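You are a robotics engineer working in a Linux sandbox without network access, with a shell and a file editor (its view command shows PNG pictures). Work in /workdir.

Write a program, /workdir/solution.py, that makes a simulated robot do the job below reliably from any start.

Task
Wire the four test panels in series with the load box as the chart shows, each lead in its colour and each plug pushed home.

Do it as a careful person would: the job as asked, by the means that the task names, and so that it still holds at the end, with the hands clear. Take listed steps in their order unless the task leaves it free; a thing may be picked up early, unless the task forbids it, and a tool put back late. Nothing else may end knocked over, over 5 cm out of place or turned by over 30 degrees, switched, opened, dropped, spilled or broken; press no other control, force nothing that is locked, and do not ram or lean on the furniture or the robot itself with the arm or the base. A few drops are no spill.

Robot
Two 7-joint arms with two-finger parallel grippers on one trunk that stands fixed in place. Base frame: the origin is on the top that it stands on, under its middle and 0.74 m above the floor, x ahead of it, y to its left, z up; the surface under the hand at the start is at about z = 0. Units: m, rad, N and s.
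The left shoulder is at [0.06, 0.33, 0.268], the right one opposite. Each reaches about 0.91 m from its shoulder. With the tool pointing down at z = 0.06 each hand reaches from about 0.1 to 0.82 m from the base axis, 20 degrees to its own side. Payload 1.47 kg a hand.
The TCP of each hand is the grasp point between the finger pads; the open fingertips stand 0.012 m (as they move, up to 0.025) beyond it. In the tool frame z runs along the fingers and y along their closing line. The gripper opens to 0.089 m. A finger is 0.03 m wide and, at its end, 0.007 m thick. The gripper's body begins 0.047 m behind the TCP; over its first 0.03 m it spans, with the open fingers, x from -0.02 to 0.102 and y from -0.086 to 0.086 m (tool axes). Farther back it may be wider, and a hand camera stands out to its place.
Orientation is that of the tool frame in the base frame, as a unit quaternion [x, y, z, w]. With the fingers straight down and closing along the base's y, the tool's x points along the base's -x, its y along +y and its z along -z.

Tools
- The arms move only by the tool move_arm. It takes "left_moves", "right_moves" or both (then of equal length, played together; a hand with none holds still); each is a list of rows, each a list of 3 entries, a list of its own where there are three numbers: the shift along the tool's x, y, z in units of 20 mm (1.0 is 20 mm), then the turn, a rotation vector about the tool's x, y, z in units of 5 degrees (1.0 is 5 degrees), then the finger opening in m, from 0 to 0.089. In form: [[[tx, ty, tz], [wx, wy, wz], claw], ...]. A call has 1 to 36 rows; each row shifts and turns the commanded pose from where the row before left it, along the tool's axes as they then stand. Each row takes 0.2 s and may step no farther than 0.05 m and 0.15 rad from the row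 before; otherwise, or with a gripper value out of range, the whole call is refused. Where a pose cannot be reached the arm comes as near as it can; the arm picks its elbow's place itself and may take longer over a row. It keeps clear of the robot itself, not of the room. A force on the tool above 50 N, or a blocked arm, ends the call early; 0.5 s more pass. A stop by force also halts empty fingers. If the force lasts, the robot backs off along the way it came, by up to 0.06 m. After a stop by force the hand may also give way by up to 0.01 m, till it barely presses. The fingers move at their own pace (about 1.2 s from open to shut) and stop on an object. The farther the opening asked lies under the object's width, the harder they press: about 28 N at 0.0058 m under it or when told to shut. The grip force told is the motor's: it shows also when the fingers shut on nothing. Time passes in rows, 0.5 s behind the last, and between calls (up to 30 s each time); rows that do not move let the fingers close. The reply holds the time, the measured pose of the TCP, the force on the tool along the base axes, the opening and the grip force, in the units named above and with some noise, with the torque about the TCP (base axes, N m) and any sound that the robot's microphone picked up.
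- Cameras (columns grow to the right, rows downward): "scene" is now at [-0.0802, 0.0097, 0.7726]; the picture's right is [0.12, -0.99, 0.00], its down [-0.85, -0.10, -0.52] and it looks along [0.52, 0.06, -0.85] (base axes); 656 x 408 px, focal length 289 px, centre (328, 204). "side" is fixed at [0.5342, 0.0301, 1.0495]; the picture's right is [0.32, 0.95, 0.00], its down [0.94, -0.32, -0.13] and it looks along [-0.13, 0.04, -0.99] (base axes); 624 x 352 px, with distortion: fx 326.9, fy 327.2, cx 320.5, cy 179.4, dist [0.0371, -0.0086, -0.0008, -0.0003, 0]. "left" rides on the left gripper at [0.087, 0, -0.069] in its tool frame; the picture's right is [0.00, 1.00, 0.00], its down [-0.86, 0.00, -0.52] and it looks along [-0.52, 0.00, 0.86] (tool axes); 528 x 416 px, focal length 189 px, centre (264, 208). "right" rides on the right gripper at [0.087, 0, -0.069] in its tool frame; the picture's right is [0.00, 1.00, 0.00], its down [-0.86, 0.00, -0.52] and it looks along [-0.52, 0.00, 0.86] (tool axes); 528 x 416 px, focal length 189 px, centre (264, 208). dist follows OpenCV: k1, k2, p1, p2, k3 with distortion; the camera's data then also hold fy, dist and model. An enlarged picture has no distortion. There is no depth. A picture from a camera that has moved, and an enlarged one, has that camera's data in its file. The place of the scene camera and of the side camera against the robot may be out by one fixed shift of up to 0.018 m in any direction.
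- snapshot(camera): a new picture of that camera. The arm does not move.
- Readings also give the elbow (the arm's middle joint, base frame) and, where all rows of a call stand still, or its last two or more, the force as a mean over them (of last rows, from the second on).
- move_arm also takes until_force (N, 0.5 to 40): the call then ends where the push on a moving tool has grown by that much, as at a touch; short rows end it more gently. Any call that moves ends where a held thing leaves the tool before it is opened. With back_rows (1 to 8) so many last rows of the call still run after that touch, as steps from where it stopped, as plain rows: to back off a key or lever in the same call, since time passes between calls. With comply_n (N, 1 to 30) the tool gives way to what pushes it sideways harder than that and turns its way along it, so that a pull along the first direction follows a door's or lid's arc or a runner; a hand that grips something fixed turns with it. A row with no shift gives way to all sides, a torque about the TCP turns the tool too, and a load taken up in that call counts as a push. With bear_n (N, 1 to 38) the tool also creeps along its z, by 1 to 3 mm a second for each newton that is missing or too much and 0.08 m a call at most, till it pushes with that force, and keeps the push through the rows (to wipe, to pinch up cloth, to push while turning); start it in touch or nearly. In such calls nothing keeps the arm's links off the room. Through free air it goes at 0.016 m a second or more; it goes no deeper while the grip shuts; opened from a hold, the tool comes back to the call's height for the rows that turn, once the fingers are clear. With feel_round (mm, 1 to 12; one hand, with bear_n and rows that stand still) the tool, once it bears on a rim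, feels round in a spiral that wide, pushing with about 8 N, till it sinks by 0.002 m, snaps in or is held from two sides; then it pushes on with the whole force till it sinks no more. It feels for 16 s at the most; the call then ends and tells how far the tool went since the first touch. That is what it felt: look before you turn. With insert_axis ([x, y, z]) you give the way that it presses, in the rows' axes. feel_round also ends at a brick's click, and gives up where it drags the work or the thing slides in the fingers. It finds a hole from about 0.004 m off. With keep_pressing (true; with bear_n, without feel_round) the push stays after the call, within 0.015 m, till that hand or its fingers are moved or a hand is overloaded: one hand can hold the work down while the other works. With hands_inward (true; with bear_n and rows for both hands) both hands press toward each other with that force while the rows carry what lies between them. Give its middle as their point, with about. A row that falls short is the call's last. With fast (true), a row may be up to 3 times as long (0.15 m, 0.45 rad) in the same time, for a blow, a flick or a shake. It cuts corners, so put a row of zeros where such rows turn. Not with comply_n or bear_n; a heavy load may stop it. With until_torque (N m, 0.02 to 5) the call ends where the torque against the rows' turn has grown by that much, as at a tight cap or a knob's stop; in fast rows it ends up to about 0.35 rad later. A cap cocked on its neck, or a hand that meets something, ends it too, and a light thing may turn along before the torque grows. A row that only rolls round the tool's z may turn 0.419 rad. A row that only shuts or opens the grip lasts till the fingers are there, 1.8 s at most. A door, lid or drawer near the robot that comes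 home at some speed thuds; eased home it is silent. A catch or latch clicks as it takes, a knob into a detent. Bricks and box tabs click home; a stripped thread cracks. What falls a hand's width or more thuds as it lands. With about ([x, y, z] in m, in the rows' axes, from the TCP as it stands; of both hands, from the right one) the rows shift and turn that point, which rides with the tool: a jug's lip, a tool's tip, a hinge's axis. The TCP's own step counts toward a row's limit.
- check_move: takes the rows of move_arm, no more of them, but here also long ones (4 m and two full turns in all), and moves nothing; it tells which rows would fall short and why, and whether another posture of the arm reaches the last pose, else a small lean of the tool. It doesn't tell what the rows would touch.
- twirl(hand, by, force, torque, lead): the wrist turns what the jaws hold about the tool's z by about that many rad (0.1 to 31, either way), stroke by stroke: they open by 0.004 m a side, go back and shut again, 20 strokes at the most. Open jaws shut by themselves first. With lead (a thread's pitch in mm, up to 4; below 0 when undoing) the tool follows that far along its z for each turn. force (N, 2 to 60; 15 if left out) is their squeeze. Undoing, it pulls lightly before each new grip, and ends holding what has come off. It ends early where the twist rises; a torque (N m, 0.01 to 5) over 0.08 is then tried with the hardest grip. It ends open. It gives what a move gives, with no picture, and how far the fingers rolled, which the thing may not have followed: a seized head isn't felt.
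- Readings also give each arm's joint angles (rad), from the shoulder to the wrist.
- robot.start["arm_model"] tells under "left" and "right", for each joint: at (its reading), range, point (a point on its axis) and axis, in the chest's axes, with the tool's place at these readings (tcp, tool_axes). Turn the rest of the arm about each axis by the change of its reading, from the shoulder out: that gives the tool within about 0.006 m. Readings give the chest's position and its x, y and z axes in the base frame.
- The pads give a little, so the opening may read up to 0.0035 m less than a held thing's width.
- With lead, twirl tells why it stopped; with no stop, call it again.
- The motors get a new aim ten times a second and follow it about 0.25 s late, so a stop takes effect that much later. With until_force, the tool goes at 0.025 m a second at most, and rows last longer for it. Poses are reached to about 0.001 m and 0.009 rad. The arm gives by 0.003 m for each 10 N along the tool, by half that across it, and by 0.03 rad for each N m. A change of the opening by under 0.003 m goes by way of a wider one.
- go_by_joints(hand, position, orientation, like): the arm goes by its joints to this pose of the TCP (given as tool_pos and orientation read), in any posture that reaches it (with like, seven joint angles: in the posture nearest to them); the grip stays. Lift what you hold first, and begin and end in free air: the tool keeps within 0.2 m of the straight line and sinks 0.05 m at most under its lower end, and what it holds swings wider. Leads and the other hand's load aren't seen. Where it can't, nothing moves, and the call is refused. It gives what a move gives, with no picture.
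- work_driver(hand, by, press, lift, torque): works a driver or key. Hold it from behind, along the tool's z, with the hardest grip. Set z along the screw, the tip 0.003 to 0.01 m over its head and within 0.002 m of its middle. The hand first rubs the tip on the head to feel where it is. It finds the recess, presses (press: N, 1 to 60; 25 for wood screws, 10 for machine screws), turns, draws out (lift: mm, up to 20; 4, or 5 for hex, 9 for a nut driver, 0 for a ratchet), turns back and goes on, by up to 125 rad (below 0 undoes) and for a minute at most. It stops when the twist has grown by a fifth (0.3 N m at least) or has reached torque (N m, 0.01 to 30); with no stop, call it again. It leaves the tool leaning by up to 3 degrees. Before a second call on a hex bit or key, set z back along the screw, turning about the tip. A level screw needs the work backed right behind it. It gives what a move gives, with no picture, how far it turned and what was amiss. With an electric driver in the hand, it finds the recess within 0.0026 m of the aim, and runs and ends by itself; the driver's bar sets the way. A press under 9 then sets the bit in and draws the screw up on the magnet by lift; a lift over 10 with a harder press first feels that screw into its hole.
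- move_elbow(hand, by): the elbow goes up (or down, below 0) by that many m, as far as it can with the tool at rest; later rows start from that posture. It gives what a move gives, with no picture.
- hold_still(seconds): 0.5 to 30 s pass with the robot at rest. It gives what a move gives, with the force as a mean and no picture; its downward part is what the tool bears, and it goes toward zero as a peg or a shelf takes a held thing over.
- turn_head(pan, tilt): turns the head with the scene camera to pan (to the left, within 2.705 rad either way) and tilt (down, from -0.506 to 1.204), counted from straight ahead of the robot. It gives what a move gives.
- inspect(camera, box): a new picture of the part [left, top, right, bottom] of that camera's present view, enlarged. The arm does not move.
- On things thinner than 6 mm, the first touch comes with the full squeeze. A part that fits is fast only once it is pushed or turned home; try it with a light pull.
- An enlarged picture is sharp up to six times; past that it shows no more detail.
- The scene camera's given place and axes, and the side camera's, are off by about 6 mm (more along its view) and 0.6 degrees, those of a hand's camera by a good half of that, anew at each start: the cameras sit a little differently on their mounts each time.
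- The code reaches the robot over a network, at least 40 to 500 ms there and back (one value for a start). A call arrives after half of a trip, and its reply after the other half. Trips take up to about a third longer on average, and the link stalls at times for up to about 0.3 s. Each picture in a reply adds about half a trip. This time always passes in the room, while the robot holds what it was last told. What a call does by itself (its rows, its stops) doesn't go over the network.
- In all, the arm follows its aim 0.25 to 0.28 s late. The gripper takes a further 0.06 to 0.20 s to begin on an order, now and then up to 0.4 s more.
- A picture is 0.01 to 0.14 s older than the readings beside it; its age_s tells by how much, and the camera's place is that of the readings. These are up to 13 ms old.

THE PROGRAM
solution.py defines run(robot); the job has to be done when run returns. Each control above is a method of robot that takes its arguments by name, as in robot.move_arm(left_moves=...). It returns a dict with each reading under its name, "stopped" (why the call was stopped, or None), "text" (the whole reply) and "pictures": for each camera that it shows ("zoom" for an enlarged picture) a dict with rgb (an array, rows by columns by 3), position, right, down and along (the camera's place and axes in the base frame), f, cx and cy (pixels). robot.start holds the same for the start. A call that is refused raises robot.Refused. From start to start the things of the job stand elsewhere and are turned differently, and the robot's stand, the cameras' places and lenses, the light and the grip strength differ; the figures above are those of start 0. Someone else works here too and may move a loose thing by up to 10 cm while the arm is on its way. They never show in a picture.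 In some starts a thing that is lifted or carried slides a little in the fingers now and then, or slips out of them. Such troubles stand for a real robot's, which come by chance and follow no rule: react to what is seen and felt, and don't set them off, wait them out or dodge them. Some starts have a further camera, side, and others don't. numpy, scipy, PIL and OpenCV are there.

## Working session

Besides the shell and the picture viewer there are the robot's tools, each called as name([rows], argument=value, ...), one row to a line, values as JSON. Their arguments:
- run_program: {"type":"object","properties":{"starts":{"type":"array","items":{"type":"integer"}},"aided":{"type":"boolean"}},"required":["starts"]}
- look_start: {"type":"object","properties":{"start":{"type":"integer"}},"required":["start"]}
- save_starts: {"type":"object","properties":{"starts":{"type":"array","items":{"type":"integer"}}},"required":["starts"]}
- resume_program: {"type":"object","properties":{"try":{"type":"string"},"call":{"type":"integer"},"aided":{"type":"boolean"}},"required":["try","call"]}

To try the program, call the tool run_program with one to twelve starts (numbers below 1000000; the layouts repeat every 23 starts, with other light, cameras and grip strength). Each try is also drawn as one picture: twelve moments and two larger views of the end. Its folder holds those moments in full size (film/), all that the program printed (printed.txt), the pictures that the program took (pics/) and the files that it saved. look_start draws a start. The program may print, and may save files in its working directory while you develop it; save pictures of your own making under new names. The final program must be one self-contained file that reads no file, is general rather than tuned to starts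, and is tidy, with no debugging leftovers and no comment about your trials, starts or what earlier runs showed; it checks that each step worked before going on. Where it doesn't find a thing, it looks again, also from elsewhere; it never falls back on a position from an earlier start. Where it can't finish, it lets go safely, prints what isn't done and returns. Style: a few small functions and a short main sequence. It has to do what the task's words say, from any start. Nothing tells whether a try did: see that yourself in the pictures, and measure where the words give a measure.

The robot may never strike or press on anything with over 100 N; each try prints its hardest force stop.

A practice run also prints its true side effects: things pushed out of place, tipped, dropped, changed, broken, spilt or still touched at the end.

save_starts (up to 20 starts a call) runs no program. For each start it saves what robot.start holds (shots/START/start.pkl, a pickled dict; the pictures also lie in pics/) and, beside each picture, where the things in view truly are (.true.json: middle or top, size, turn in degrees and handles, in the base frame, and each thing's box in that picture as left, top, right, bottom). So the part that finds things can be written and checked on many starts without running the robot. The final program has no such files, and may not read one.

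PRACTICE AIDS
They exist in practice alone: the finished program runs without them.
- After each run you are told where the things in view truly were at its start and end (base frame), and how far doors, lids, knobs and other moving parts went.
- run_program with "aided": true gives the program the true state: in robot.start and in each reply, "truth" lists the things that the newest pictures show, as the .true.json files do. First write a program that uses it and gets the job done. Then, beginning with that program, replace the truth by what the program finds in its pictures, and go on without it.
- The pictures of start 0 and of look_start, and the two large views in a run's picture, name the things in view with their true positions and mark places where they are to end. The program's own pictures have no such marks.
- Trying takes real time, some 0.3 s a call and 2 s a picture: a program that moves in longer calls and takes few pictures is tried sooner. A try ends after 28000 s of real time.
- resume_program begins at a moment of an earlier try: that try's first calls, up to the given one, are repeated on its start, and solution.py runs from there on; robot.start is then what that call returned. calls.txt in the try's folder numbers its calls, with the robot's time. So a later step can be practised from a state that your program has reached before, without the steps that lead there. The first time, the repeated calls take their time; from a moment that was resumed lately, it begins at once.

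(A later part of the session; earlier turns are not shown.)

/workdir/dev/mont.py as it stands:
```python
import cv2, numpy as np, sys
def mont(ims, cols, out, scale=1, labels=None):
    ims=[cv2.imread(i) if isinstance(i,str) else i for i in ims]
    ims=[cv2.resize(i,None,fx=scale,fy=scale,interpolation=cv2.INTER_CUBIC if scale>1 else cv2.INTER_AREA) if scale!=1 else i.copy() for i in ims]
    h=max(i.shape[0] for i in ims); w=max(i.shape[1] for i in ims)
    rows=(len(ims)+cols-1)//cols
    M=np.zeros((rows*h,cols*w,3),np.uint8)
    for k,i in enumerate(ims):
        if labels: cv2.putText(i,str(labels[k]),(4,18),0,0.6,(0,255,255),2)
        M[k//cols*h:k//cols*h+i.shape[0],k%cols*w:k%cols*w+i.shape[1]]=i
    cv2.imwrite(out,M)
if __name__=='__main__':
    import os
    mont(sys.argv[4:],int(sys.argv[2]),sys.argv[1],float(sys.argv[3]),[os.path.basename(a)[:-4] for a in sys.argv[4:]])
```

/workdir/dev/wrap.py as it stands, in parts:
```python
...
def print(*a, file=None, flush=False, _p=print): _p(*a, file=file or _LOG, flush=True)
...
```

```bash
cd /workdir && cat src/p3_leads.py
```

```text
# ---------------------------------------------------------------- the leads

@dataclass(eq=False)
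class Plug:
    colour: str
    place: np.ndarray
    yaw: float
    score: float = 1.0
    socket: int = None
    mate: "Plug" = None
    cable: np.ndarray = None
    curl: float = 0.0
    certainty: float = 0.0

    def point(self, ahead, left=0.0):
        return (self.place + np.multiply.outer(ahead, heading(self.yaw))
                + np.multiply.outer(left, heading(self.yaw + np.pi / 2)))

    def covers(self, points, along, across):
        offsets = points - self.place
        return (np.abs(offsets @ heading(self.yaw)) < along) & (np.abs(offsets @ heading(self.yaw + np.pi / 2)) < across)


def ramp(values, none, full):
    return np.clip((values - none) / (full - none), 0, 1)


class TableMap:
    """A view laid flat on the table, with how strongly each cell shows each colour of lead."""
    CELL = 0.001

    def __init__(self, view, row, middle, half_size):
        self.view = view
        self.corner = middle[:2] - half_size
        x, y = np.meshgrid(*(np.arange(0, 2 * half, self.CELL) for half in half_size), indexing="ij")
        self.grid = np.stack([x, y, 0 * x], axis=-1) + at_height(self.corner, PLUG_SIDE / 2)
        beside_boxes = (row.distance(self.grid) > 0.001) & (row.distance(view.at_level(self.grid, BOX_HEIGHT)) > 0.001)
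        self.seen = view.sees(self.grid) & beside_boxes
        self.rgb = view.colours(self.grid)
        usual = np.median(self.rgb[self.seen & (row.distance(self.grid) < 0.3)], axis=0)
        tint = cv2.blur(self.rgb, (5, 5)) / usual
        foreign = ndimage.minimum_filter((tint[..., 2] > 1.17 * tint[..., 0]) & beside_boxes, 41)
        self.off_table = ndimage.maximum_filter(foreign, 53) & self.seen
        self.seen &= ~self.off_table
        ground = cv2.medianBlur(np.where(self.seen[..., None], self.rgb, usual).astype(np.uint8), 61) + 1.0
        red, green, blue = np.moveaxis(cv2.GaussianBlur(self.rgb, (0, 0), 0.6) / ground, -1, 0)
        self.shows = {"blue": ramp(blue - red, 0.12, 0.55) * ramp(blue, 0.5, 0.8) * self.seen,
                      "red": ramp(red - green, 0.08, 0.38) * self.seen,
                      "black": ramp(red, 0.68, 0.46) * ramp(blue - red, 0.5, 0.3) * ramp(red - green, 0.2, 0.08)
                      * self.seen}
        self.anything = np.clip(sum(self.shows.values()), 0, 1)

    def sample(self, layer, points):
        cells = np.moveaxis((points[..., :2] - self.corner) / self.CELL, -1, 0)
        return ndimage.map_coordinates(layer, cells, order=1, output=float)

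    def clutter(self, plug, own_cable):
        """The cells that show something other than this plug and this stretch of its cable."""
        taken = self.anything > 0.5
        points = self.grid[taken]
        body = cKDTree(plug.point(np.linspace(-0.02, 0.01, 16))[:, :2]).query(points[:, :2])[0]
        line = np.vstack([plug.point(np.linspace(0.01, 0.028, 10)), own_cable])
        taken[taken] = (body > 0.0105) & (cKDTree(line[:, :2]).query(points[:, :2])[0] > 0.0045)
        return taken


def patch(ahead, left):
    """Points a millimetre apart over a rectangle given by its bounds in mm, as ahead and left in m."""
    return np.reshape(np.meshgrid(np.arange(ahead[0], ahead[1] + 0.5), np.arange(left[0], left[1] + 0.5)),
                      (2, -1)) / 1000


PLUG_PATTERN = [
    (1.00, patch((-13, 13), (-5.5, 5.5))),
    (0.15, patch((10, 13), (-5.5, 5.5))),
    (0.30, patch((-32, -16), (-1, 1))),
    (-0.35, patch((15.5, 20), (-6, 6))),
    (-0.15, patch((20, 30), (-1, 1))),
    (-0.35, np.hstack([patch((-13, 13), (8, 12)), patch((-13, 13), (-12, -8))])),
    (-0.25, np.hstack([patch((-22, -16), (5, 8)), patch((-22, -16), (-8, -5))])),
]


def plug_kernel(yaw):
    kernel = np.zeros((71, 71), np.float32)
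    for weight, (ahead, left) in PLUG_PATTERN:
        cells = Plug("", np.zeros(3), yaw).point(ahead, left)[:, :2] / TableMap.CELL + 35
        low = np.floor(cells).astype(int)
        for corner in itertools.product((0, 1), repeat=2):
            share = np.prod(1 - np.abs(cells - low - corner), axis=1)
            np.add.at(kernel, tuple((low + corner).T), weight * share / len(cells))
    return kernel


def find_plugs(table, colour, seated, least=1.0):
    """The plugs of this colour that lie on the table, the clearest first."""
    layer = table.shows[colour].astype(np.float32)
    for plug in seated:
        layer[plug.covers(table.grid, 0.024, 0.008)] = 0.5
    yaws = np.radians(np.arange(-180, 180, 4))
    scores = np.array([cv2.filter2D(layer, -1, plug_kernel(yaw), borderType=cv2.BORDER_CONSTANT)
                       for yaw in yaws])
    best, plugs = scores.max(axis=0), []
    while best.max() > least:
        cell = np.unravel_index(best.argmax(), best.shape)
        by_yaw = scores[:, cell[0], cell[1]]
        weights = np.maximum(by_yaw - by_yaw.max() + 0.06, 0)
        plugs.append(Plug(colour, table.grid[cell], np.angle(weights @ np.exp(1j * yaws)), best[cell]))
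        best[plugs[-1].covers(table.grid, 0.024, 0.0105)] = 0
    return plugs


def trace_cable(table, plug, others):
    """Follows the cable from a plug for its known length, along all smooth ways at once.

    Gives the cheapest way as (cost, points, curl) for each other plug as its end, and for any end under None.
    """
    step, turns = 0.004, np.array([0, 0.05, -0.05, 0.13, -0.13, 0.25, -0.25, 0.45, -0.45])
    layer = np.maximum(table.shows[plug.colour], np.maximum(0.55 * table.anything, 0.4 * ~table.seen))
    layer = cv2.GaussianBlur(layer, (0, 0), 0.8)
    tail = -PLUG_BODY / 2 - PLUG_BOOT
    places, yaws, costs = plug.point(np.array([tail])), np.array([plug.yaw + np.pi]), np.zeros(1)
    history, ends = [], {}
    for count in range(1, int(1.15 * CABLE_LENGTH / step)):
        parents = np.repeat(np.arange(len(costs)), len(turns))
        turn = np.tile(turns, len(costs))
        yaws = yaws[parents] + turn
        places = places[parents] + step * np.column_stack([np.cos(yaws), np.sin(yaws), 0 * yaws])
        costs = costs[parents] + 10 * turn ** 2 + 3 * (1 - table.sample(layer, places)) ** 2
        order = np.argsort(costs)
        cells = np.round(np.column_stack([places[order, :2] / 0.0015, yaws[order] / 0.07])) @ [1e8, 1e4, 1]
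        keep = order[np.sort(np.unique(cells, return_index=True)[1])[:2500]]
        places, yaws, costs = places[keep], yaws[keep], costs[keep]
        history.append((places, parents[keep]))
        length_cost = ((count * step - CABLE_LENGTH) / 0.01) ** 2
        for other in [None, *others]:
            total = costs + length_cost
            if other:
                total = total + (np.sum((places - other.point(tail)) ** 2, axis=1) / 0.003 ** 2
                                 + (wrap(yaws - other.yaw) / 0.3) ** 2)
            if other not in ends or total.min() < ends[other][0]:
                ends[other] = total.min(), count, total.argmin(), yaws[total.argmin()] - plug.yaw - np.pi
    ways = {}
    for other, (cost, count, index, curl) in ends.items():
        points = []
        for places, parents in reversed(history[:count]):
            points.append(places[index])
            index = parents[index]
        ways[other] = cost, np.array(points[::-1]), curl
    return ways


def pairings(plugs):
    """Every way to join plugs in twos, where a plug may also stay alone (joined to None)."""
    if not plugs:
        yield []
        return
    for mate in [None, *plugs[1:]]:
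        for rest in pairings([plug for plug in plugs[1:] if plug is not mate]):
            yield [(plugs[0], mate), *rest]


def join_plugs(table, plugs):
    """Gives each plug its cable and the plug at that cable's other end."""
    ways = {plug: trace_cable(table, plug, [other for other in plugs if other is not plug]) for plug in plugs}

    def cost(a, b):
        if b is None:
            return 30 + min(ways[a][None][0], 30)
        as_laid = any({a.socket, b.socket} == set(wire[1:]) for wire in WIRES)
        return (ways[a][b][0] + ways[b][a][0]) / 2 - 8 * as_laid

    def total(pairs):
        return sum(cost(*pair) for pair in pairs)

    best = min(pairings(plugs), key=total)
    for plug, mate in best + [(b, a) for a, b in best if b]:
        rivals = [total(pairs) for pairs in pairings(plugs) if (plug, mate) not in pairs and (mate, plug) not in pairs]
        plug.mate, plug.certainty = mate, min(rivals, default=np.inf) - total(best)
        plug.cable, plug.curl = ways[plug][mate][1:]
        plug.cost = ways[plug][mate][0]  #D


def hidden_mate(plug):
    """A stand-in for the unseen plug at the far end of this plug's cable."""
    along = plug.cable[-1] - plug.cable[-4]
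    yaw = np.arctan2(along[1], along[0])
    return Plug(plug.colour, plug.cable[-1] + (PLUG_BOOT + PLUG_BODY / 2) * heading(yaw), yaw, score=0.0,
                mate=plug, cable=plug.cable[::-1], curl=-plug.curl)
```

```bash
cd /workdir && cat src/p4_hand.py
```

```text
# ---------------------------------------------------------------- handling a plug

def check_grip(arm):
    if abs(arm.read("width") - PLUG_SIDE) > 0.002:
        raise Trouble("no plug sits squarely between the fingers")


def held_pin(arm, level):
    """Looks at the held plug, which was gripped at this level along the tool, against two backgrounds.

    Gives where its pin's tip is in tool axes, and how far the pin points upward.
    """
    ahead, aside = np.arange(0.016, 0.046, 0.0001), np.arange(-0.006, 0.00605, 0.0001)
    grid = np.stack(np.meshgrid(ahead, aside, level, indexing="ij"), axis=-1)[:, :, 0]
    edges = []
    for shift in (None, [0.012, 0.012, 0.0]):
        if shift:
            arm.move((arm.position + arm.axes @ shift, arm.axes), until_force=5)
        check_grip(arm)
        points = arm.position + grid @ arm.axes.T
        rgb = cv2.GaussianBlur(arm.look_at(points.reshape(-1, 3)).colours(points), (0, 0), 2)
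        edges.append(np.linalg.norm(np.gradient(rgb, axis=(0, 1)), axis=-1))
    across_pin, along_pin = np.min(edges, axis=0)
    shoulders = [across_pin[:200, np.abs(aside - middle) < 0.0007].mean(axis=1) for middle in (0.0034, -0.0034)]
    front = np.argmax(np.minimum(*shoulders))
    stripes = along_pin[front:, np.abs(aside) < 0.0026].mean(axis=1)
    tip = front + np.argmax(np.cumsum(stripes - 0.35 * np.median(stripes[10:50])))

    def sight(ahead, down):
        return (ahead - CAMERA_IN_TOOL[0]) / (down - CAMERA_IN_TOOL[2])

    def misfit(guess):
        length, pitch = guess
        body, half = length - PLUG_PIN, PLUG_SIDE / 2 - 0.0005
        return [sight(length * np.cos(pitch) + 0.0003, level - length * np.sin(pitch)) - sight(ahead[tip], level),
                sight(body * np.cos(pitch) + half * np.sin(pitch), level - body * np.sin(pitch) + half * np.cos(pitch))
                - sight(ahead[front], level)]

    length, pitch = least_squares(misfit, [PIN_AHEAD, 0.0]).x
    pin = np.array([length * np.cos(pitch), 0.0, level - length * np.sin(pitch)])
    log_held(arm, pin, pitch, 'level %.1f len %.1f stripes %.1f' % (level * 1000, (tip - front) / 10, np.median(stripes[10:50])))  #D
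    if np.median(stripes[10:50]) < 1.0 or abs(pitch) > 0.17 or abs(length - PIN_AHEAD - 0.0005) > 0.004:
        raise Trouble("the plug has shifted in the fingers")
    return pin, pitch


def grip_plug(arm, plug, landing):
    """Comes down at the landing, brushes in to the plug and grips it. Gives its level along the tool."""
    axes = tool_axes(plug.yaw)
    low = FINGER_REACH + (0.005 if landing.crowded else 0.0017)
    over = FINGER_REACH + PLUG_SIDE + 0.002

    def pose(ahead, left, z):
        return at_height(plug.point(ahead - GRIP_BEHIND, left), z), axes

    arm.move(pose(landing.ahead, landing.left, CARRY_Z - 0.01))
    arm.settle(*pose(landing.ahead, landing.left, CARRY_Z - 0.01))
    way = [pose(landing.ahead, landing.left, over), pose(landing.ahead, 0, over), pose(landing.ahead, 0, low),
           pose(0, 0, low)]
    arm.move(*way, step=0.005, until_force=5)
    if np.linalg.norm(arm.position - way[-1][0]) > 0.0035:
        raise Trouble("the fingers met something on their way to a plug")
    arm.set_claw(0.0)
    check_grip(arm)
    level = arm.position[2] - PLUG_SIDE / 2
    if landing.pin_covered:
        arm.move(pose(min(landing.ahead, 0) - 0.025, 0, low + 0.001), step=0.005, until_force=6)
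    return level


def carry(arm, *poses):
    """Lifts what the hand holds over the plugged leads and takes it along, unless its cable pulls."""
    lift = at_height(arm.position, CARRY_Z), arm.axes
    if not arm.move(lift, *[(at_height(place, CARRY_Z), axes) for place, axes in poses], step=0.02, until_force=5):
        raise Trouble("a lead got caught or slipped out while it was carried")


def lay_down(arm):
    """Lowers what the hand holds to the table, lets go of it and rises."""
    if arm.read("width") > 0.0015:
        arm.move((at_height(arm.position, FINGER_REACH + 0.003), arm.axes), step=0.005, until_force=3)
    let_go(arm)


def let_go(arm):
    arm.set_claw(AJAR)
    arm.move((at_height(arm.position, max(arm.position[2], CARRY_Z)), arm.axes), step=0.01, until_force=8)
    arm.rise(HOVER_Z)


def push_home(arm, row):
    arm.rest(8, bear_n=18, insert_axis=(arm.axes.T @ row.inward).tolist())


def insert_plug(arm, row, socket, level):
    """From above and before a socket, sets the held plug's pin into it and pushes the plug home."""
    goal = row.sockets[socket]
    for _ in range(2):
        carry(arm, (row.before(socket, 0.024) + 0.012 * row.left, tool_axes(row.yaw)))
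        pin, pitch = held_pin(arm, level)
        axes = tool_axes(row.yaw, -pitch)

        def depth():
            return (arm.position + arm.axes @ pin - goal) @ row.inward

        start = goal - 0.006 * row.inward - axes @ pin + 0.0005 * UP
        if not arm.move((start - 0.003 * row.inward, axes), (start, axes), step=0.005, until_force=5):
            raise Trouble("the plug did not get down to its socket")
        arm.settle(start, axes)
        arm.move((arm.position + 0.02 * row.inward, arm.axes), step=0.0015, until_force=4)
        log('   touch depth', round(depth() * 1000, 1), (arm.position + arm.axes @ pin - goal) * 1000)  #D
        check_grip(arm)
        if depth() < 0.003:
            arm.rest(5, bear_n=15, feel_round=4, insert_axis=(arm.axes.T @ row.inward).tolist())
        if depth() > 0.003:
            push_home(arm, row)
        log('   final depth', round(depth() * 1000, 1), (arm.position + arm.axes @ pin - goal) * 1000)  #D
        if depth() > PLUG_PIN - 0.004:
            return
        arm.move((start - 0.006 * row.inward, axes), step=0.005)
    raise Trouble("a plug did not go into its socket")


def standing_out(arm, row, socket, colour):
    """Looks straight down on a socket. Gives how far its plug is from home, or None if it has none."""
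    rear = row.sockets[socket] - PLUG_BODY * row.inward
    arm.swing(at_height(rear, HOVER_Z) - CAMERA_IN_TOOL[0] * row.inward, row.yaw)
    plug = Plug(colour, rear, row.yaw)
    view = arm.look_at(plug.point(np.array([0.035, -0.035]), np.array([0.04, -0.04])))
    out, aside = np.arange(-0.02, 0.02, 0.0001), np.arange(-0.012, 0.01205, 0.0001)
    rgb = cv2.GaussianBlur(view.colours(plug.point(*np.meshgrid(-out, aside, indexing="ij"))), (0, 0), 2)
    steps = np.linalg.norm(np.gradient(np.log(rgb + 15), axis=1), axis=-1)
    flanks = np.min([steps[:, np.abs(aside - side * PLUG_SIDE / 2) < 0.0013].max(axis=1) for side in (1, -1)], axis=0)
    body = np.median(flanks[(out > -0.012) & (out < -0.002)])
    end = out[np.argmax(np.cumsum(np.minimum(flanks, body) - 0.5 * body))]
    log_home(row, socket, body, end)  #D
    return end if body > 0.02 else None


def grip_seated(arm, row, socket, out):
    place, axes = row.before(socket, out - PLUG_PIN) + (FINGER_REACH - 0.006) * UP, tool_axes(row.yaw)
    arm.move((at_height(place, CARRY_Z), axes))
    arm.settle(at_height(place, CARRY_Z), axes)
    if not arm.move((place, axes), step=0.005, until_force=4):
        raise Trouble("the fingers met something on their way to a seated plug")
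    arm.set_claw(0.0)
    check_grip(arm)
```

```bash
cd /workdir && cat src/p5_job.py; cat dev/wrap.py dev/build.sh
```

```text
# ---------------------------------------------------------------- the job

@dataclass
class Landing:
    """Where the fingers come down, counted from where they are to grip."""
    ahead: float = 0.0
    left: float = 0.0
    crowded: bool = False
    pin_covered: bool = False


class Bench:
    """The robot at its bench, and which sockets it has filled."""

    def __init__(self, robot):
        self.robot = robot
        self.arms = [Arm(robot, "left"), Arm(robot, "right")]
        self.row = None
        self.filled = {}

    def use(self, arm):
        if arm is None:
            raise Trouble("no arm reaches there")
        if arm is not self.arm:
            self.arm.park()
        self.arm = arm
        return arm

    def arm_for(self, *poses):
        """The arm that is best placed for all these poses of place and yaw, or None."""
        able = [arm for arm in self.arms if all(arm.reaches(*pose) for pose in poses)]
        return min(able, default=None, key=lambda arm: (
            max(np.linalg.norm(place - arm.shoulder) for place, _ in poses) - 0.1 * (arm is self.arm)))

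    def at_socket(self, socket):
        return self.row.before(socket, -PLUG_PIN), self.row.yaw

    def map_table(self, before, aside):
        place = self.row.point(before, aside, 0.55) - tool_axes(self.row.yaw) @ CAMERA_IN_TOOL
        place[1] = np.clip(place[1], -0.46, 0.46)
        while not self.arm_for((place, self.row.yaw)) and place[2] > 0.3:
            place[2] -= 0.02
        arm = self.use(self.arm_for((place, self.row.yaw)))
        arm.swing(place, self.row.yaw)
        halves = [arm.look([left, 52, left + 198, 208]).picture for left in (66, 264)]
        view = View(dict(halves[0], rgb=np.hstack([half["rgb"] for half in halves])), arm.mount)
        return TableMap(view, self.row, view.origin - 0.13 * self.row.inward, np.array([0.22, 0.48]))

    def survey(self, colour):
        """Looks down on the table until all plugs of this colour are found and paired by their cables."""
        sockets = [socket for wire in WIRES if wire[0] == colour for socket in wire[1:]]
        aside = 1.5 * (self.row.sockets[sockets].mean(axis=0) - self.row.middle) @ self.row.left
        surveys = []
        for before, outward in ((0.06, 0.0), (-0.05, 0.14), (0.1, -0.14)):
            table = self.map_table(before, aside + outward * np.copysign(1, aside))
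            seated = self.seated_plugs(table, colour)
            loose = find_plugs(table, colour, seated)
            plugs = seated + loose[:len(sockets) - len(seated)]
            join_plugs(table, plugs)
            log_survey(table, plugs, loose)  #D
            surveys.append((sum(plug.mate is not None for plug in plugs) + len(plugs), table, plugs))
            if surveys[-1][0] == 2 * len(sockets):
                break
        return max(surveys, key=lambda survey: survey[0])[1:]

    def seated_plugs(self, table, colour):
        """The seated plugs of this colour, each where it shows on the map."""
        return [Plug(colour, table.view.at_level(self.row.sockets[socket] - PLUG_BODY / 2 * self.row.inward,
                                                 PLUG_SIDE / 2), self.row.yaw, socket=socket)
                for socket in self.filled if self.filled[socket] == colour]

    def room_for_hand(self, table, place, yaw):
        """Whether the hand, down on the table there, keeps off the boxes, the seated plugs and the wall."""
        hand = Plug("", place, yaw)
        outline = hand.point(np.array([0.12, 0.12, 0.03, 0.03, -0.07, -0.07]),
                             np.array([0.03, -0.03, 0.075, -0.075, 0.04, -0.04]))
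        return (self.row.distance(hand.point(*patch((-16, 16), (-47, 47)))).min() > 0.004
                and self.row.distance(outline[2:4] - 0.03 * self.row.inward).min() > 0
                and not hand.covers(self.row.sockets[list(self.filled)] - PLUG_BODY * self.row.inward, 0.027, 0.042).any()
                and not table.sample(table.off_table, outline).any())

    def landing(self, table, plug):
        """The nearest place from which the fingers get to the plug without trapping a cable, or None."""
        clutter = table.clutter(plug, plug.cable[:25])
        bulky = ndimage.binary_opening(clutter, np.ones((7, 7)))
        ahead, left = patch((-17, 17), (-21, 21))

        def covered(layer, shift_ahead, shift_left):
            return table.sample(layer, plug.point(ahead + shift_ahead - GRIP_BEHIND, left + shift_left)).sum() > 8

        pin_covered = table.sample(clutter, plug.point(*patch((10, 32), (-12, 12)))).sum() > 12
        shifts = itertools.product(np.arange(-48, 53, 4) / 1000, np.arange(-40, 41, 5) / 1000)
        for shift in sorted(shifts, key=lambda shift: abs(shift[0]) + 2 * abs(shift[1])):
            stops = [plug.point(a - GRIP_BEHIND, b) for a, b in (shift, (shift[0], 0), (0, 0))]
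            if (not covered(clutter, *shift) and not covered(bulky, shift[0], 0)
                    and all(self.room_for_hand(table, stop, plug.yaw) for stop in stops)):
                return Landing(*shift, crowded=any(shift), pin_covered=pin_covered or shift[0] < 0)
        return None

    def free_spot(self, table, plug, socket):
        """A clear place on the table for this plug, near its socket."""
        others = cKDTree(np.vstack([table.grid[table.clutter(plug, plug.cable)], self.row.sockets])[:, :2])
        spots = [self.row.sockets[socket] - before * self.row.inward + aside * self.row.left
                 for before in np.arange(0.08, 0.2, 0.01) for aside in np.arange(-0.3, 0.3, 0.01)]

        def merit(spot):
            stretch = np.linalg.norm(spot - plug.mate.place) - 0.27 if plug.mate else 0
            return (min(others.query(spot[:2])[0], 0.045) - 0.05 * np.linalg.norm(spot - self.row.sockets[socket])
                    - max(stretch, 0) + bool(self.arm_for((spot, self.row.yaw), self.at_socket(socket))))

        return max((spot for spot in spots if self.arm.reaches(spot, self.row.yaw)), default=self.arm.position, key=merit)

    def put_aside(self, table, plug, socket, behind=0.0):
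        carry(self.arm, (self.free_spot(table, plug, socket) - behind * self.row.inward, tool_axes(self.row.yaw)))
        lay_down(self.arm)

    def pick(self, arm, plug):
        """Looks at a plug from close by and takes it. Gives its level along the tool."""
        self.use(arm).swing(at_height(plug.point(-GRIP_BEHIND), HOVER_Z), plug.yaw)
        view = arm.look_at(plug.point(np.array([0.075, 0.075, -0.09]), np.array([0.08, -0.08, 0.0])))
        table = TableMap(view, self.row, plug.place, np.array([0.12, 0.12]))
        near = [other for other in find_plugs(table, plug.colour, self.seated_plugs(table, plug.colour), least=0.85)
                if np.linalg.norm(other.place - plug.place) < 0.009 and abs(wrap(other.yaw - plug.yaw)) < 0.4]
        if not near:
            log_pick(table, plug, None)  #D
            raise Trouble(f"a {plug.colour} plug is no longer where it was seen")
        near[0].cable = trace_cable(table, near[0], [])[None][1]
        landing = self.landing(table, near[0])
        log_pick(table, near[0], landing)  #D
        if landing is None:
            raise Trouble(f"there is no room to grip a {plug.colour} plug")
        return grip_plug(arm, near[0], landing)

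    def draw_out(self, table, plug, socket):
        """Takes a plug that cannot be gripped where it lies by its cable, and lays it in the clear."""
        for index in range(4, 60, 2):
            along = plug.cable[index - 3] - plug.cable[index + 3]
            grip = Plug(plug.colour, plug.cable[index], np.arctan2(along[1], along[0]))
            clutter = table.clutter(plug, plug.cable[:index + 15])
            arm = self.arm_for((grip.place, grip.yaw))
            if (arm and self.room_for_hand(table, grip.place, grip.yaw)
                    and table.sample(clutter, grip.point(*patch((-19, 19), (-21, 21)))).sum() < 8):
                break
        else:
            raise Trouble(f"there is no room to grip a {plug.colour} lead")
        log('DRAW OUT', index, grip.place, grip.yaw)  #D
        axes = tool_axes(grip.yaw)
        self.use(arm).swing(at_height(grip.place, HOVER_Z), grip.yaw)
        arm.move((at_height(grip.place, CARRY_Z), axes))
        arm.move((at_height(grip.place, FINGER_REACH + 0.0005), axes), step=0.004, until_force=4)
        arm.set_claw(0.0)
        self.put_aside(table, plug, socket, behind=min(0.03 + 0.004 * index, 0.08))

    def plug_in(self, table, plug, socket, by_cable):
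        """Brings a loose plug into its socket, or else to a better place for the next attempt."""
        log('PLUG_IN', plug.colour, plug.place, round(np.degrees(plug.yaw)), '->', socket)  #D
        grip = plug.point(-GRIP_BEHIND), plug.yaw
        if by_cable or not plug.score or not self.arm_for(grip) or not self.landing(table, plug):
            return self.draw_out(table, plug, socket)
        arm = self.arm_for(grip, self.at_socket(socket))
        level = self.pick(arm or self.arm_for(grip), plug)
        if arm:
            gap = np.clip(self.row.distance(arm.position) - PIN_AHEAD, 0.024, 0.08)
            carry(arm, (self.row.before(socket, gap), tool_axes(self.row.yaw)))
            try:
                insert_plug(arm, self.row, socket, level)
                self.filled[socket] = plug.colour
                let_go(arm)
                return self.see_home(socket)
            except Trouble as trouble:
                print(f"Laying the plug down for a new grip: {trouble}.")
                log('TROUBLE', trouble)  #D
                check_grip(arm)
        self.put_aside(table, plug, socket)

    def see_home(self, socket):
        """Tells whether the plug in this socket is home, and pushes it once more if it stands out."""
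        arm = self.use(self.arm_for(self.at_socket(socket)))
        out = standing_out(arm, self.row, socket, self.filled[socket])
        if out is None:
            del self.filled[socket]
        elif out > 0.001:
            grip_seated(arm, self.row, socket, out)
            push_home(arm, self.row)
            let_go(arm)
        return out is not None and out <= 0.001

    def unplug(self, table, plug):
        log('UNPLUG', plug.socket)  #D
        arm = self.use(self.arm_for(self.at_socket(plug.socket)))
        out = standing_out(arm, self.row, plug.socket, plug.colour)
        if out is not None:
            grip_seated(arm, self.row, plug.socket, out)
            arm.move((arm.position - 0.025 * self.row.inward, arm.axes), step=0.002)
        del self.filled[plug.socket]
        check_grip(arm)
        self.put_aside(table, plug, plug.socket)

    def choose(self, wire, plugs, attempt):
        """The plug to move next for this wire, and its socket."""
        colour, left, right = wire
        for plug in plugs:
            if plug.socket in (left, right):
                return plug.mate or hidden_mate(plug), left + right - plug.socket
        leads = [(plug, plug.mate or hidden_mate(plug)) for plug in plugs if plug.socket is None]
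        leads = [sorted(lead, key=lambda plug: -plug.curl - 3 * plug.place @ self.row.left)
                 for lead in leads if lead[1].socket is None]
        if not leads:
            raise Trouble(f"no free {colour} lead was found")
        outward = self.row.sockets[[left, right]].mean(axis=0) - self.row.middle
        lead = max(leads, key=lambda lead: (lead[0].place + lead[1].place) @ self.row.left * (outward @ self.row.left))

        def bother(move):
            offset = lead[move[0] is lead[0]].place - self.row.before(move[1])
            return ((abs(offset @ self.row.left) < 0.04) + np.clip((np.linalg.norm(offset) - 0.2) / 0.2, 0, 0.9)
                    + 2 * (not move[0].score))

        return sorted(zip(lead, (left, right)), key=bother)[attempt // 2 % 2]

    def advance(self, wire, failures):
        """Takes the next step that this wire needs. Tells whether it needed none."""
        table, plugs = self.survey(wire[0])
        ends = [plug for plug in plugs if plug.socket in wire[1:]]
        astray = [end for end in ends if end.mate and end.mate not in ends
                  and (len(ends) == 2 or end.mate.socket is not None)]
        if astray:
            self.unplug(table, astray[-1])
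        elif len(ends) == 2:
            return all([self.see_home(socket) for socket in wire[1:]])
        else:
            self.plug_in(table, *self.choose(wire, plugs, failures), by_cable=failures % 4 == 3)
        return False

    def lay_wire(self, wire):
        """Works on a wire until it is seen to be right. Tells whether it was so from the first."""
        failures = 0
        for step in range(12):
            try:
                if self.advance(wire, failures):
                    return step == 0
                failures = 0
            except (Trouble, self.robot.Refused) as trouble:
                print(f"Trying again: {trouble}.")
                log('TROUBLE', trouble)  #D
                failures += 1
                self.free_hand()
        return False

    def free_hand(self):
        if self.arm.claw < AJAR:
            lay_down(self.arm)
        else:
            self.arm.rise(HOVER_Z)


def run(robot):
    bench = Bench(robot)
    for arm in bench.arms:
        arm.park()
        arm.set_claw(AJAR)
    bench.row = measure_row(bench.arms, spot_row(robot))
    for _ in range(3):
        if all([bench.lay_wire(wire) for wire in WIRES]):
            print("All five leads are in and every plug is home.")
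            break
    bench.arm.park()
    log_end(bench)  #D


# ---- development wrapper (not part of the final program)
import pickle as _pk, time as _tm, traceback as _tb
def print(*a, file=None, flush=False, _p=print): _p(*a, file=file or _LOG, flush=True)
_LOG = open('log.txt', 'w')
def log(*a):
    with np.printoptions(precision=4, suppress=True, linewidth=250):
        print(*a, file=_LOG, flush=True)
class _Spy:
    def __init__(s, r):
        s._r = r; s.start = r.start; s.Refused = r.Refused; s.n = 0; s.last = r.start; s.truth = r.start.get('truth'); s.t0 = _tm.time()
    def __getattr__(s, name):
        f = getattr(s._r, name)
        def g(**kw):
            s.n += 1
            who = '>'.join(x.name for x in _tb.extract_stack()[:-1] if x.name not in ('send', 'take_picture', '<listcomp>'))
            who = who.split('run>')[-1]
            try: r = f(**kw)
            except Exception as e:
                log(s.n, who, name, 'REFUSED', e); raise
            if r.get('truth'): s.truth = r['truth']
            if name in ('snapshot', 'inspect'):
                P = dict(list(r['pictures'].values())[0]); rgb = P.pop('rgb')
                P.update(png=cv2.imencode('.png', rgb)[1], who=who, kw=kw, truth=r.get('truth'), read={k: v for k, v in s.last.items() if k.startswith(('left', 'right'))})
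                _pk.dump(P, open(f'c{s.n:04d}.pkl', 'wb')); log(s.n, who, name, kw)
            elif name == 'check_move': log(s.n, who, r['text'][-300:].replace('\n', '|'))
            else:
                s.last = r
                h = kw.get('hand') or ('left' if 'left_moves' in kw else 'right')
                extra = [l[:90] for l in r['text'].split('\n') if not l.startswith(('t:', 'left_', 'right_', 'chest', 'head', 'left joints', 'right joints', 'truth'))]
                A = Rotation.from_quat(r[h + '_orientation']).as_matrix()
                log(s.n, who, h[0].upper(), f"t={r['t']}", r[h + '_tool_pos'], f"yaw {np.degrees(np.arctan2(A[1,0],A[0,0])):.1f} F", r[h + '_force'], 'w', r[h + '_width'], 'ey', r[h + '_elbow'][1], {k: v for k, v in kw.items() if k in ('until_force', 'bear_n', 'feel_round')} or '', extra or '')
            return r
        return g
_run = run
def run(robot):
    global SPY
    SPY = _Spy(robot)
    try: _run(SPY)
    finally: log('real', round(_tm.time() - SPY.t0), 'cpu', round(_tm.process_time()))
def _draw(T, plugs):
    im = np.ascontiguousarray(T.rgb.astype('u1')[..., ::-1]); im[T.off_table > 0] //= 2
    px = lambda p: np.round((p[..., :2] - T.corner)[..., ::-1] / T.CELL).astype(np.int32)
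    cols = [(0, 255, 0), (0, 255, 255), (255, 0, 255), (255, 255, 0), (255, 255, 255), (0, 128, 255)]; done = []; k = 0
    for p in plugs:
        cv2.polylines(im, [px(p.point(np.array([-.014, .014, .028, .014, -.014]), np.array([.009, .009, 0, -.009, -.009])))], True, (0, 255, 0))
        if p.cable is not None and p not in done:
            cv2.polylines(im, [px(p.cable)], False, cols[k % 6]); k += 1; done.append(p.mate)
    return im[::-1, ::-1]
def _tp(): return [(t['name'][:-5], np.array(t['centre']), t['yaw'] + 90, t.get('tilt')) for t in SPY.truth or [] if 'plug' in t['name']]
def _nm(p): return 'x' if p is None else p.socket if p.socket is not None else '%.2f' % p.score
def log_survey(T, plugs, loose):
    cv2.imwrite(f's{SPY.n:04d}.png', _draw(T, plugs))
    log('SURVEY', SPY.n, ' '.join(f"[{_nm(p)}-{_nm(p.mate)} c{p.cost:.0f} L{len(p.cable)*4} m{p.certainty:.0f}]" for p in plugs if p.mate is None or plugs.index(p) < plugs.index(p.mate)), 'extra', [round(float(p.score), 2) for p in loose if p not in plugs])
def log_pick(T, p, landing):
    cv2.imwrite(f'k{SPY.n:04d}.png', _draw(T, [p])); e = ''
    if _tp():
        t = min(_tp(), key=lambda t: np.linalg.norm(t[1] - p.place)); d = (p.point(0.002) - t[1]) * 1000
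        e = f"err along {d @ heading(p.yaw):.1f} left {d @ heading(p.yaw + np.pi / 2):.1f} yaw {np.degrees(wrap(p.yaw - np.radians(t[2]))):.0f} tilt {t[3]} z {t[1][2]}"
    log('PICK', SPY.n, 'score %.2f' % p.score, landing and (float(landing.ahead), float(landing.left), bool(landing.pin_covered)), e)
def log_held(arm, pin, pitch=0.0, note=''):
    e = ''
    if _tp():
        t = min(_tp(), key=lambda t: np.linalg.norm(t[1] - arm.position)); a = np.radians(t[3] - 90); e = ('true tip', (arm.axes.T @ (t[1] - arm.position + 0.026 * np.array([np.cos(a), 0, np.sin(a)])) * 1000).round(1), 'pitch', t[3] - 90)
    log('HELD', SPY.n, 'pin', (pin * 1000).round(1), 'pitch %.1f' % np.degrees(pitch), note, *e)
def log_home(row, socket, body, end):
    e = ''
    if _tp():
        t = min(_tp(), key=lambda t: np.linalg.norm(t[1] - row.sockets[socket])); e = (t[0], ((t[1] - row.sockets[socket]) * 1000).round(1), t[3])
    log('HOME', SPY.n, socket, 'body %.3f out %.1f' % (body, end * 1000), *e)
def log_end(b):
    f = View(take_picture(SPY, 'scene'))
    P = take_picture(SPY, 'scene', box_around(f, np.array([b.row.point(0.25, 0.36), b.row.point(0.25, -0.36), b.row.point(-0.05, 0, 0.06)])))
    cv2.imwrite('end.png', P['rgb'][..., ::-1])
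    cv2.imwrite('chart.png', take_picture(SPY, 'scene', box_around(f, np.array([b.row.point(-0.25, 0.3, 0.48), b.row.point(-0.25, -0.3, 0.48), b.row.point(0, 0, 0.0)])))['rgb'][..., ::-1])
    if _tp():
        for k, s in enumerate(b.row.sockets):
            t = min(_tp(), key=lambda t: np.linalg.norm(t[1] - s)); log('END', k, t[0], ((t[1] - s) * 1000).round(1), t[2], t[3])
#!/bin/bash
cd /workdir
if [ "$1" = final ]; then cat src/p*.py | grep -v '#D$' > solution.py; else cat src/p*.py dev/wrap.py > solution.py; fi
python3 -m py_compile solution.py && wc -l solution.py; date
```

```bash
cd /workdir && ls; ls runs 2>/dev/null | tail -20; cat dev/off.py dev/sum.py dev/ev.sh dev/seq.py dev/kin.py
```

```text
__pycache__
dev
pics
runs
shots
solution.py
src
start0
tmp
008_start0
008_start1
008_start10
008_start3
009_start1
009_start10
009_start3
009_start5
010_start0
010_start11
010_start12
010_start13
010_start2
010_start3
010_start4
010_start5
010_start6
010_start7
010_start8
010_start9
import sys,glob,pickle,os; sys.path.insert(0,'/workdir/dev')
from mont import mont
for _f in sorted(glob.glob('/workdir/src/p*.py')): exec(compile(open(_f).read(),_f,'exec'))
np.set_printoptions(precision=4,suppress=True,linewidth=200)
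log=print
def ld(p):
    P=pickle.load(open(p,'rb')); P['rgb']=cv2.imdecode(P['png'],1); P['n']=int(os.path.basename(p)[1:5]); return P
def pics(run): return [ld(p) for p in sorted(glob.glob(f'/workdir/runs/{run}/c*.pkl'))]
def pic(run,n): return ld(f'/workdir/runs/{run}/c{n:04d}.pkl')
def bgr(P): return np.ascontiguousarray(P['rgb'][...,::-1])
def tplugs(P): return [(t['name'][:-5],np.array(t['centre']),t['yaw']+90,t['tilt']) for t in P['truth'] or [] if 'plug' in t['name']]
def draw(T,plugs):
    im=np.ascontiguousarray(T.rgb.astype('u1')[...,::-1])
    px=lambda p: np.round((p[...,:2]-T.corner)[...,::-1]/T.CELL).astype(np.int32)
    cols=[(0,255,0),(0,255,255),(255,0,255),(255,255,0),(255,255,255),(0,128,255)]; done=[];k=0
    for p in plugs:
        cv2.polylines(im,[px(p.point(np.array([-.014,.014,.028,.014,-.014]),np.array([.009,.009,0,-.009,-.009])))],True,(0,255,0))
        if p.cable is not None and p not in done:
            cv2.polylines(im,[px(p.cable)],False,cols[k%6]); k+=1; done.append(p.mate)
    return im[::-1,::-1]
def err(p,P):
    c=[(np.linalg.norm((t[1]-p.point(0.002))[:2]),t) for t in tplugs(P) if t[0]==p.colour]
    if not c: return 'none'
    d,t=min(c,key=lambda a:a[0]); return f"{d*1000:.1f}mm/{np.degrees(wrap(p.yaw-np.radians(t[2]))):.0f}d"
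import ast
def setup(run):
    l=[l for l in open(f'/workdir/runs/{run}/log.txt') if 'MOUNT' in l][-1]; m=ast.literal_eval(l.split('MOUNT')[1])
    d=np.array(l.split('[')[1].split(']')[0].split(),float).reshape(3,5).T
    return Row(d),dict(left=np.array(m[0]),right=np.array(m[1]))
def smap(r,n):
    row,M=setup(r); a,b=pic(r,n-1),pic(r,n)
    v=View(dict(a,rgb=np.hstack([a['rgb'],b['rgb']])),M[a['kw']['camera']]); return row,TableMap(v,row,v.origin-0.13*row.inward,np.array([.22,.48]))
import sys,glob,re,collections
for d in sorted(glob.glob(f'/workdir/runs/{sys.argv[1]}_*'),key=lambda d:int(d.split('start')[1])):
    L=open(d+'/log.txt').read().split('\n'); n=0; ev=[]; outs=[]; ends=[]; fm=0; ey=0
    for l in L:
        m=re.match(r'(\d+) ',l)
        if m:
            n=int(m.group(1)); f=re.search(r' F \[(.*?)\]',l)
            if f: fm=max(fm,sum(float(x)**2 for x in f.group(1).split(','))**.5)
            f=re.search(r' ey (\S+)',l)
            if f: ey=max(ey,abs(float(f.group(1))))
            if 'out of reach' in l: ev.append((n,'OUT-OF-REACH'))
        if l.startswith('TROUBLE'): ev.append((n,l[8:48]))
        if l.startswith(('DRAW','UNPLUG')): ev.append((n,l[:8]))
        if l.startswith('HOME'): outs.append(float(l.split('out ')[1].split()[0]))
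        if l.startswith('END'):
            v=[float(x) for x in re.search(r'\[(.*?)\]',l).group(1).split()]; ends.append(l.split()[2][-1] if abs(v[0]+12)<0.9 and abs(v[1])<3 and abs(v[2])<2 else '_')
    g=collections.defaultdict(list)
    for k,e in ev: g[e].append(k)
    print(d.split('_start')[1],'OK' if ''.join(ends)=='deeedkeeek' else 'ends:'+''.join(ends),'calls',n,L[-2][:20],'F%.0f ey%.2f'%(fm,ey),'out',(min(outs),max(outs)) if outs else '','; '.join(f"{e} {v[:5]}{'+%d'%(len(v)-5) if len(v)>5 else ''}" for e,v in g.items()))
#!/bin/bash
# ev.sh run lo hi [pattern]
awk -v lo=$2 -v hi=$3 '/^[0-9]+ /{n=$1} n>=lo&&n<=hi' /workdir/runs/$1/log.txt | grep -E "${4:-^(SURVEY|PLUG_IN|PICK|HELD|DRAW|UNPLUG|TROUBLE)}" | sed -E 's/lay_wire>advance>//; s/plug_in>//; s/ +/ /g; s/ 0.0065\]/]/; s/extra \[\]//' | cut -c1-${5:-150}
import sys,glob,os,cv2; sys.path.insert(0,'/workdir/dev')
from mont import mont
run,lo,hi=sys.argv[1],int(sys.argv[2]),int(sys.argv[3]); out=sys.argv[4] if len(sys.argv)>4 else 'tmp/a.png'
F=[f for f in sorted(glob.glob(f'/workdir/runs/{run}/s[0-9]*.png')) if lo<=int(os.path.basename(f)[1:5])<=hi]
mont([cv2.imread(f)[:400,130:830] for f in F],3,out,0.72,[os.path.basename(f)[1:5] for f in F])
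import numpy as np
from scipy.spatial.transform import Rotation as Rot
from scipy.optimize import least_squares
def fk(M,q):
    R=np.eye(3); t=np.array([0,0,0.268]); pts=[]
    for a,p,q0,qq in zip(M['axis'],M['point'],M['at'],q):
        p=np.array(p); pts.append(R@p+t)
        r=Rot.from_rotvec(np.array(a)/np.linalg.norm(a)*(qq-q0)).as_matrix()
        t=t+R@(p-r@p); R=R@r
    return R@np.array(M['tcp'])+t, R@np.array(M['tool_axes']).T, np.array(pts)
def ik(M,p,R,q0,w=1e-3):
    def f(q):
        a,b,_=fk(M,q)
        return np.r_[a-p,0.3*Rot.from_matrix(b@R.T).as_rotvec(),w*q[2]*10,w*0.1*(q-q0)]
    r=least_squares(f,q0); return r.x,np.abs(r.fun[:6]).max()
```

```bash
cd /workdir && for r in runs/010_*; do grep -h '^HELD' $r/log.txt | awk -v r=${r##*start} '{print r, $0}'; done | python3 -c "
import sys,re
rows=[]
for l in sys.stdin:
    m=re.match(r'(\d+) HELD (\d+) pin \[(.*?)\] pitch (\S+) level (\S+) len (\S+) stripes (\S+) true tip \[(.*?)\] pitch (\S+)',l)
    if m:
        p=[float(x) for x in m.group(3).split()]; t=[float(x) for x in m.group(8).split()]
        rows.append((int(m.group(1)),int(m.group(2)),p,float(m.group(4)),t,float(m.group(9)),float(m.group(5))))
print(len(rows))
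for r in rows:
    if abs(r[3])>2.5 or abs(r[5])>2.5 or abs(r[2][2]-r[4][2])>1.2: print(r[0],r[1],'est',r[2],r[3],'true',r[4],round(r[5],1),'lev',r[6])
"

```

```text
149
0 106 est [33.3, 0.0, 16.6] 6.4 true [35.4, -0.6, 13.5] 9.0 lev 20.3
11 66 est [32.1, 0.0, 18.6] 3.7 true [32.5, -0.6, 17.8] 4.0 lev 20.7
11 102 est [33.9, 0.0, 22.3] -1.3 true [33.4, -0.1, 20.6] 0.0 lev 21.6
11 185 est [33.7, 0.0, 18.2] 3.8 true [32.3, -0.4, 20.9] 0.0 lev 20.4
13 167 est [32.5, 0.0, 24.0] -4.6 true [33.5, -0.3, 21.9] -4.0 lev 21.4
13 254 est [36.8, 0.0, 22.6] 2.5 true [35.6, 0.9, 23.9] 1.0 lev 24.2
2 181 est [31.6, 0.0, 20.6] 0.7 true [32.0, 0.7, 18.8] 1.0 lev 21.0
2 218 est [34.6, 0.0, 24.2] 1.0 true [33.8, 0.2, 26.2] 0.0 lev 24.8
2 278 est [31.4, 0.0, 18.3] 3.4 true [32.0, 0.7, 16.2] 4.0 lev 20.1
3 181 est [35.2, 0.0, 19.1] 1.6 true [33.8, 0.6, 20.4] 0.0 lev 20.1
5 449 est [30.1, 0.0, 28.5] -8.3 true [32.9, -0.2, 27.4] -16.0 lev 24.1
5 459 est [30.0, 0.0, 28.8] -8.9 true [32.9, -0.2, 28.3] -16.0 lev 24.1
5 487 est [29.9, 0.0, 28.9] -10.1 true [33.6, 0.5, 27.1] -15.0 lev 23.6
5 506 est [33.2, 0.0, 22.6] -3.6 true [35.2, 0.2, 20.7] -2.0 lev 20.5
5 538 est [29.3, 0.0, 21.8] -1.6 true [29.8, 0.2, 20.4] 0.0 lev 21.0
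7 43 est [32.0, 0.0, 20.3] 1.3 true [34.6, -0.3, 17.4] 3.0 lev 21.0
7 66 est [32.9, 0.0, 18.5] 2.6 true [33.9, -0.1, 20.1] 0.0 lev 20.0
7 97 est [34.2, 0.0, 17.9] 5.3 true [32.7, 0.2, 21.3] 0.0 lev 21.1
7 195 est [31.1, 0.0, 29.3] -11.4 true [33.7, 0.3, 24.4] -11.0 lev 23.1
7 219 est [31.3, 0.0, 25.4] -10.1 true [34.4, -0.3, 24.1] -16.0 lev 19.8
7 238 est [30.0, 0.0, 27.5] -12.4 true [33.3, -0.0, 23.7] -14.0 lev 20.9
7 267 est [28.8, 0.0, 30.6] -19.8 true [33.3, 0.3, 23.2] -16.0 lev 20.2
7 301 est [35.0, 0.0, 18.0] 2.8 true [34.6, -0.5, 18.0] 2.0 lev 19.7
7 331 est [28.4, 0.0, 26.1] -11.4 true [31.7, -0.0, 25.6] -21.0 lev 20.4
7 350 est [28.9, 0.0, 29.0] -17.4 true [33.1, 0.2, 22.1] -14.0 lev 19.9
7 423 est [32.9, 0.0, 26.0] -9.2 true [35.2, -0.6, 22.5] -8.0 lev 20.7
7 561 est [31.4, 0.0, 24.8] -8.9 true [33.8, -0.4, 21.8] -8.0 lev 19.9
7 599 est [32.0, 0.0, 29.0] -13.8 true [35.8, 0.1, 23.2] -11.0 lev 21.1
7 702 est [32.2, 0.0, 24.0] -0.4 true [33.6, -0.5, 23.8] -4.0 lev 23.8
7 712 est [31.9, 0.0, 24.3] -0.9 true [33.0, -0.1, 22.2] -1.0 lev 23.8
7 985 est [31.6, 0.0, 20.9] -0.2 true [33.6, -0.2, 19.2] 0.0 lev 20.8
8 120 est [34.1, 0.0, 21.6] -1.4 true [34.3, -0.3, 19.9] 1.0 lev 20.8
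8 211 est [34.2, 0.0, 21.6] 2.8 true [33.1, 0.3, 23.2] 1.0 lev 23.3
8 234 est [32.6, 0.0, 20.1] 2.4 true [33.2, -0.1, 19.6] 3.0 lev 21.5
9 69 est [33.3, 0.0, 23.2] 4.3 true [33.9, -0.7, 22.7] 4.0 lev 25.7
9 118 est [30.6, 0.0, 26.8] -10.5 true [33.2, -0.5, 22.9] -9.0 lev 21.1
9 136 est [27.3, 0.0, 31.4] -13.7 true [30.3, -0.6, 28.3] -14.0 lev 24.8
9 156 est [38.2, 0.0, 25.0] -2.9 true [39.7, 0.2, 23.1] -2.0 lev 23.0
9 176 est [27.8, 0.0, 27.5] -9.3 true [31.0, 0.5, 27.9] -21.0 lev 22.9
9 195 est [26.0, 0.0, 28.1] -9.3 true [28.8, 0.0, 29.6] -21.0 lev 23.8
9 215 est [25.3, 0.0, 27.4] -10.1 true [27.8, -0.2, 27.9] -22.0 lev 22.9
9 235 est [27.8, 0.0, 30.6] -11.2 true [30.6, 0.4, 30.5] -24.0 lev 25.1
9 289 est [34.3, 0.0, 21.6] -1.9 true [34.9, -0.1, 19.7] 0.0 lev 20.5
9 405 est [41.5, 0.0, 30.3] -9.7 true [45.0, 0.2, 23.4] -6.0 lev 23.2
9 567 est [32.7, 0.0, 24.6] -3.3 true [33.1, -0.0, 23.1] -1.0 lev 22.7
9 629 est [33.2, 0.0, 23.2] -1.8 true [35.3, -0.3, 21.7] -2.0 lev 22.2
9 810 est [31.8, 0.0, 30.6] -8.3 true [35.0, -0.2, 26.6] -6.0 lev 25.9
9 934 est [22.7, 0.0, 45.9] -44.5 true [37.7, -0.0, 23.9] -4.0 lev 23.6
9 954 est [32.2, 0.0, 17.0] 11.4 true [34.1, 0.2, 13.1] 13.0 lev 23.5
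9 1103 est [33.7, 0.0, 18.4] 2.9 true [35.1, 0.0, 17.3] 3.0 lev 20.1
```

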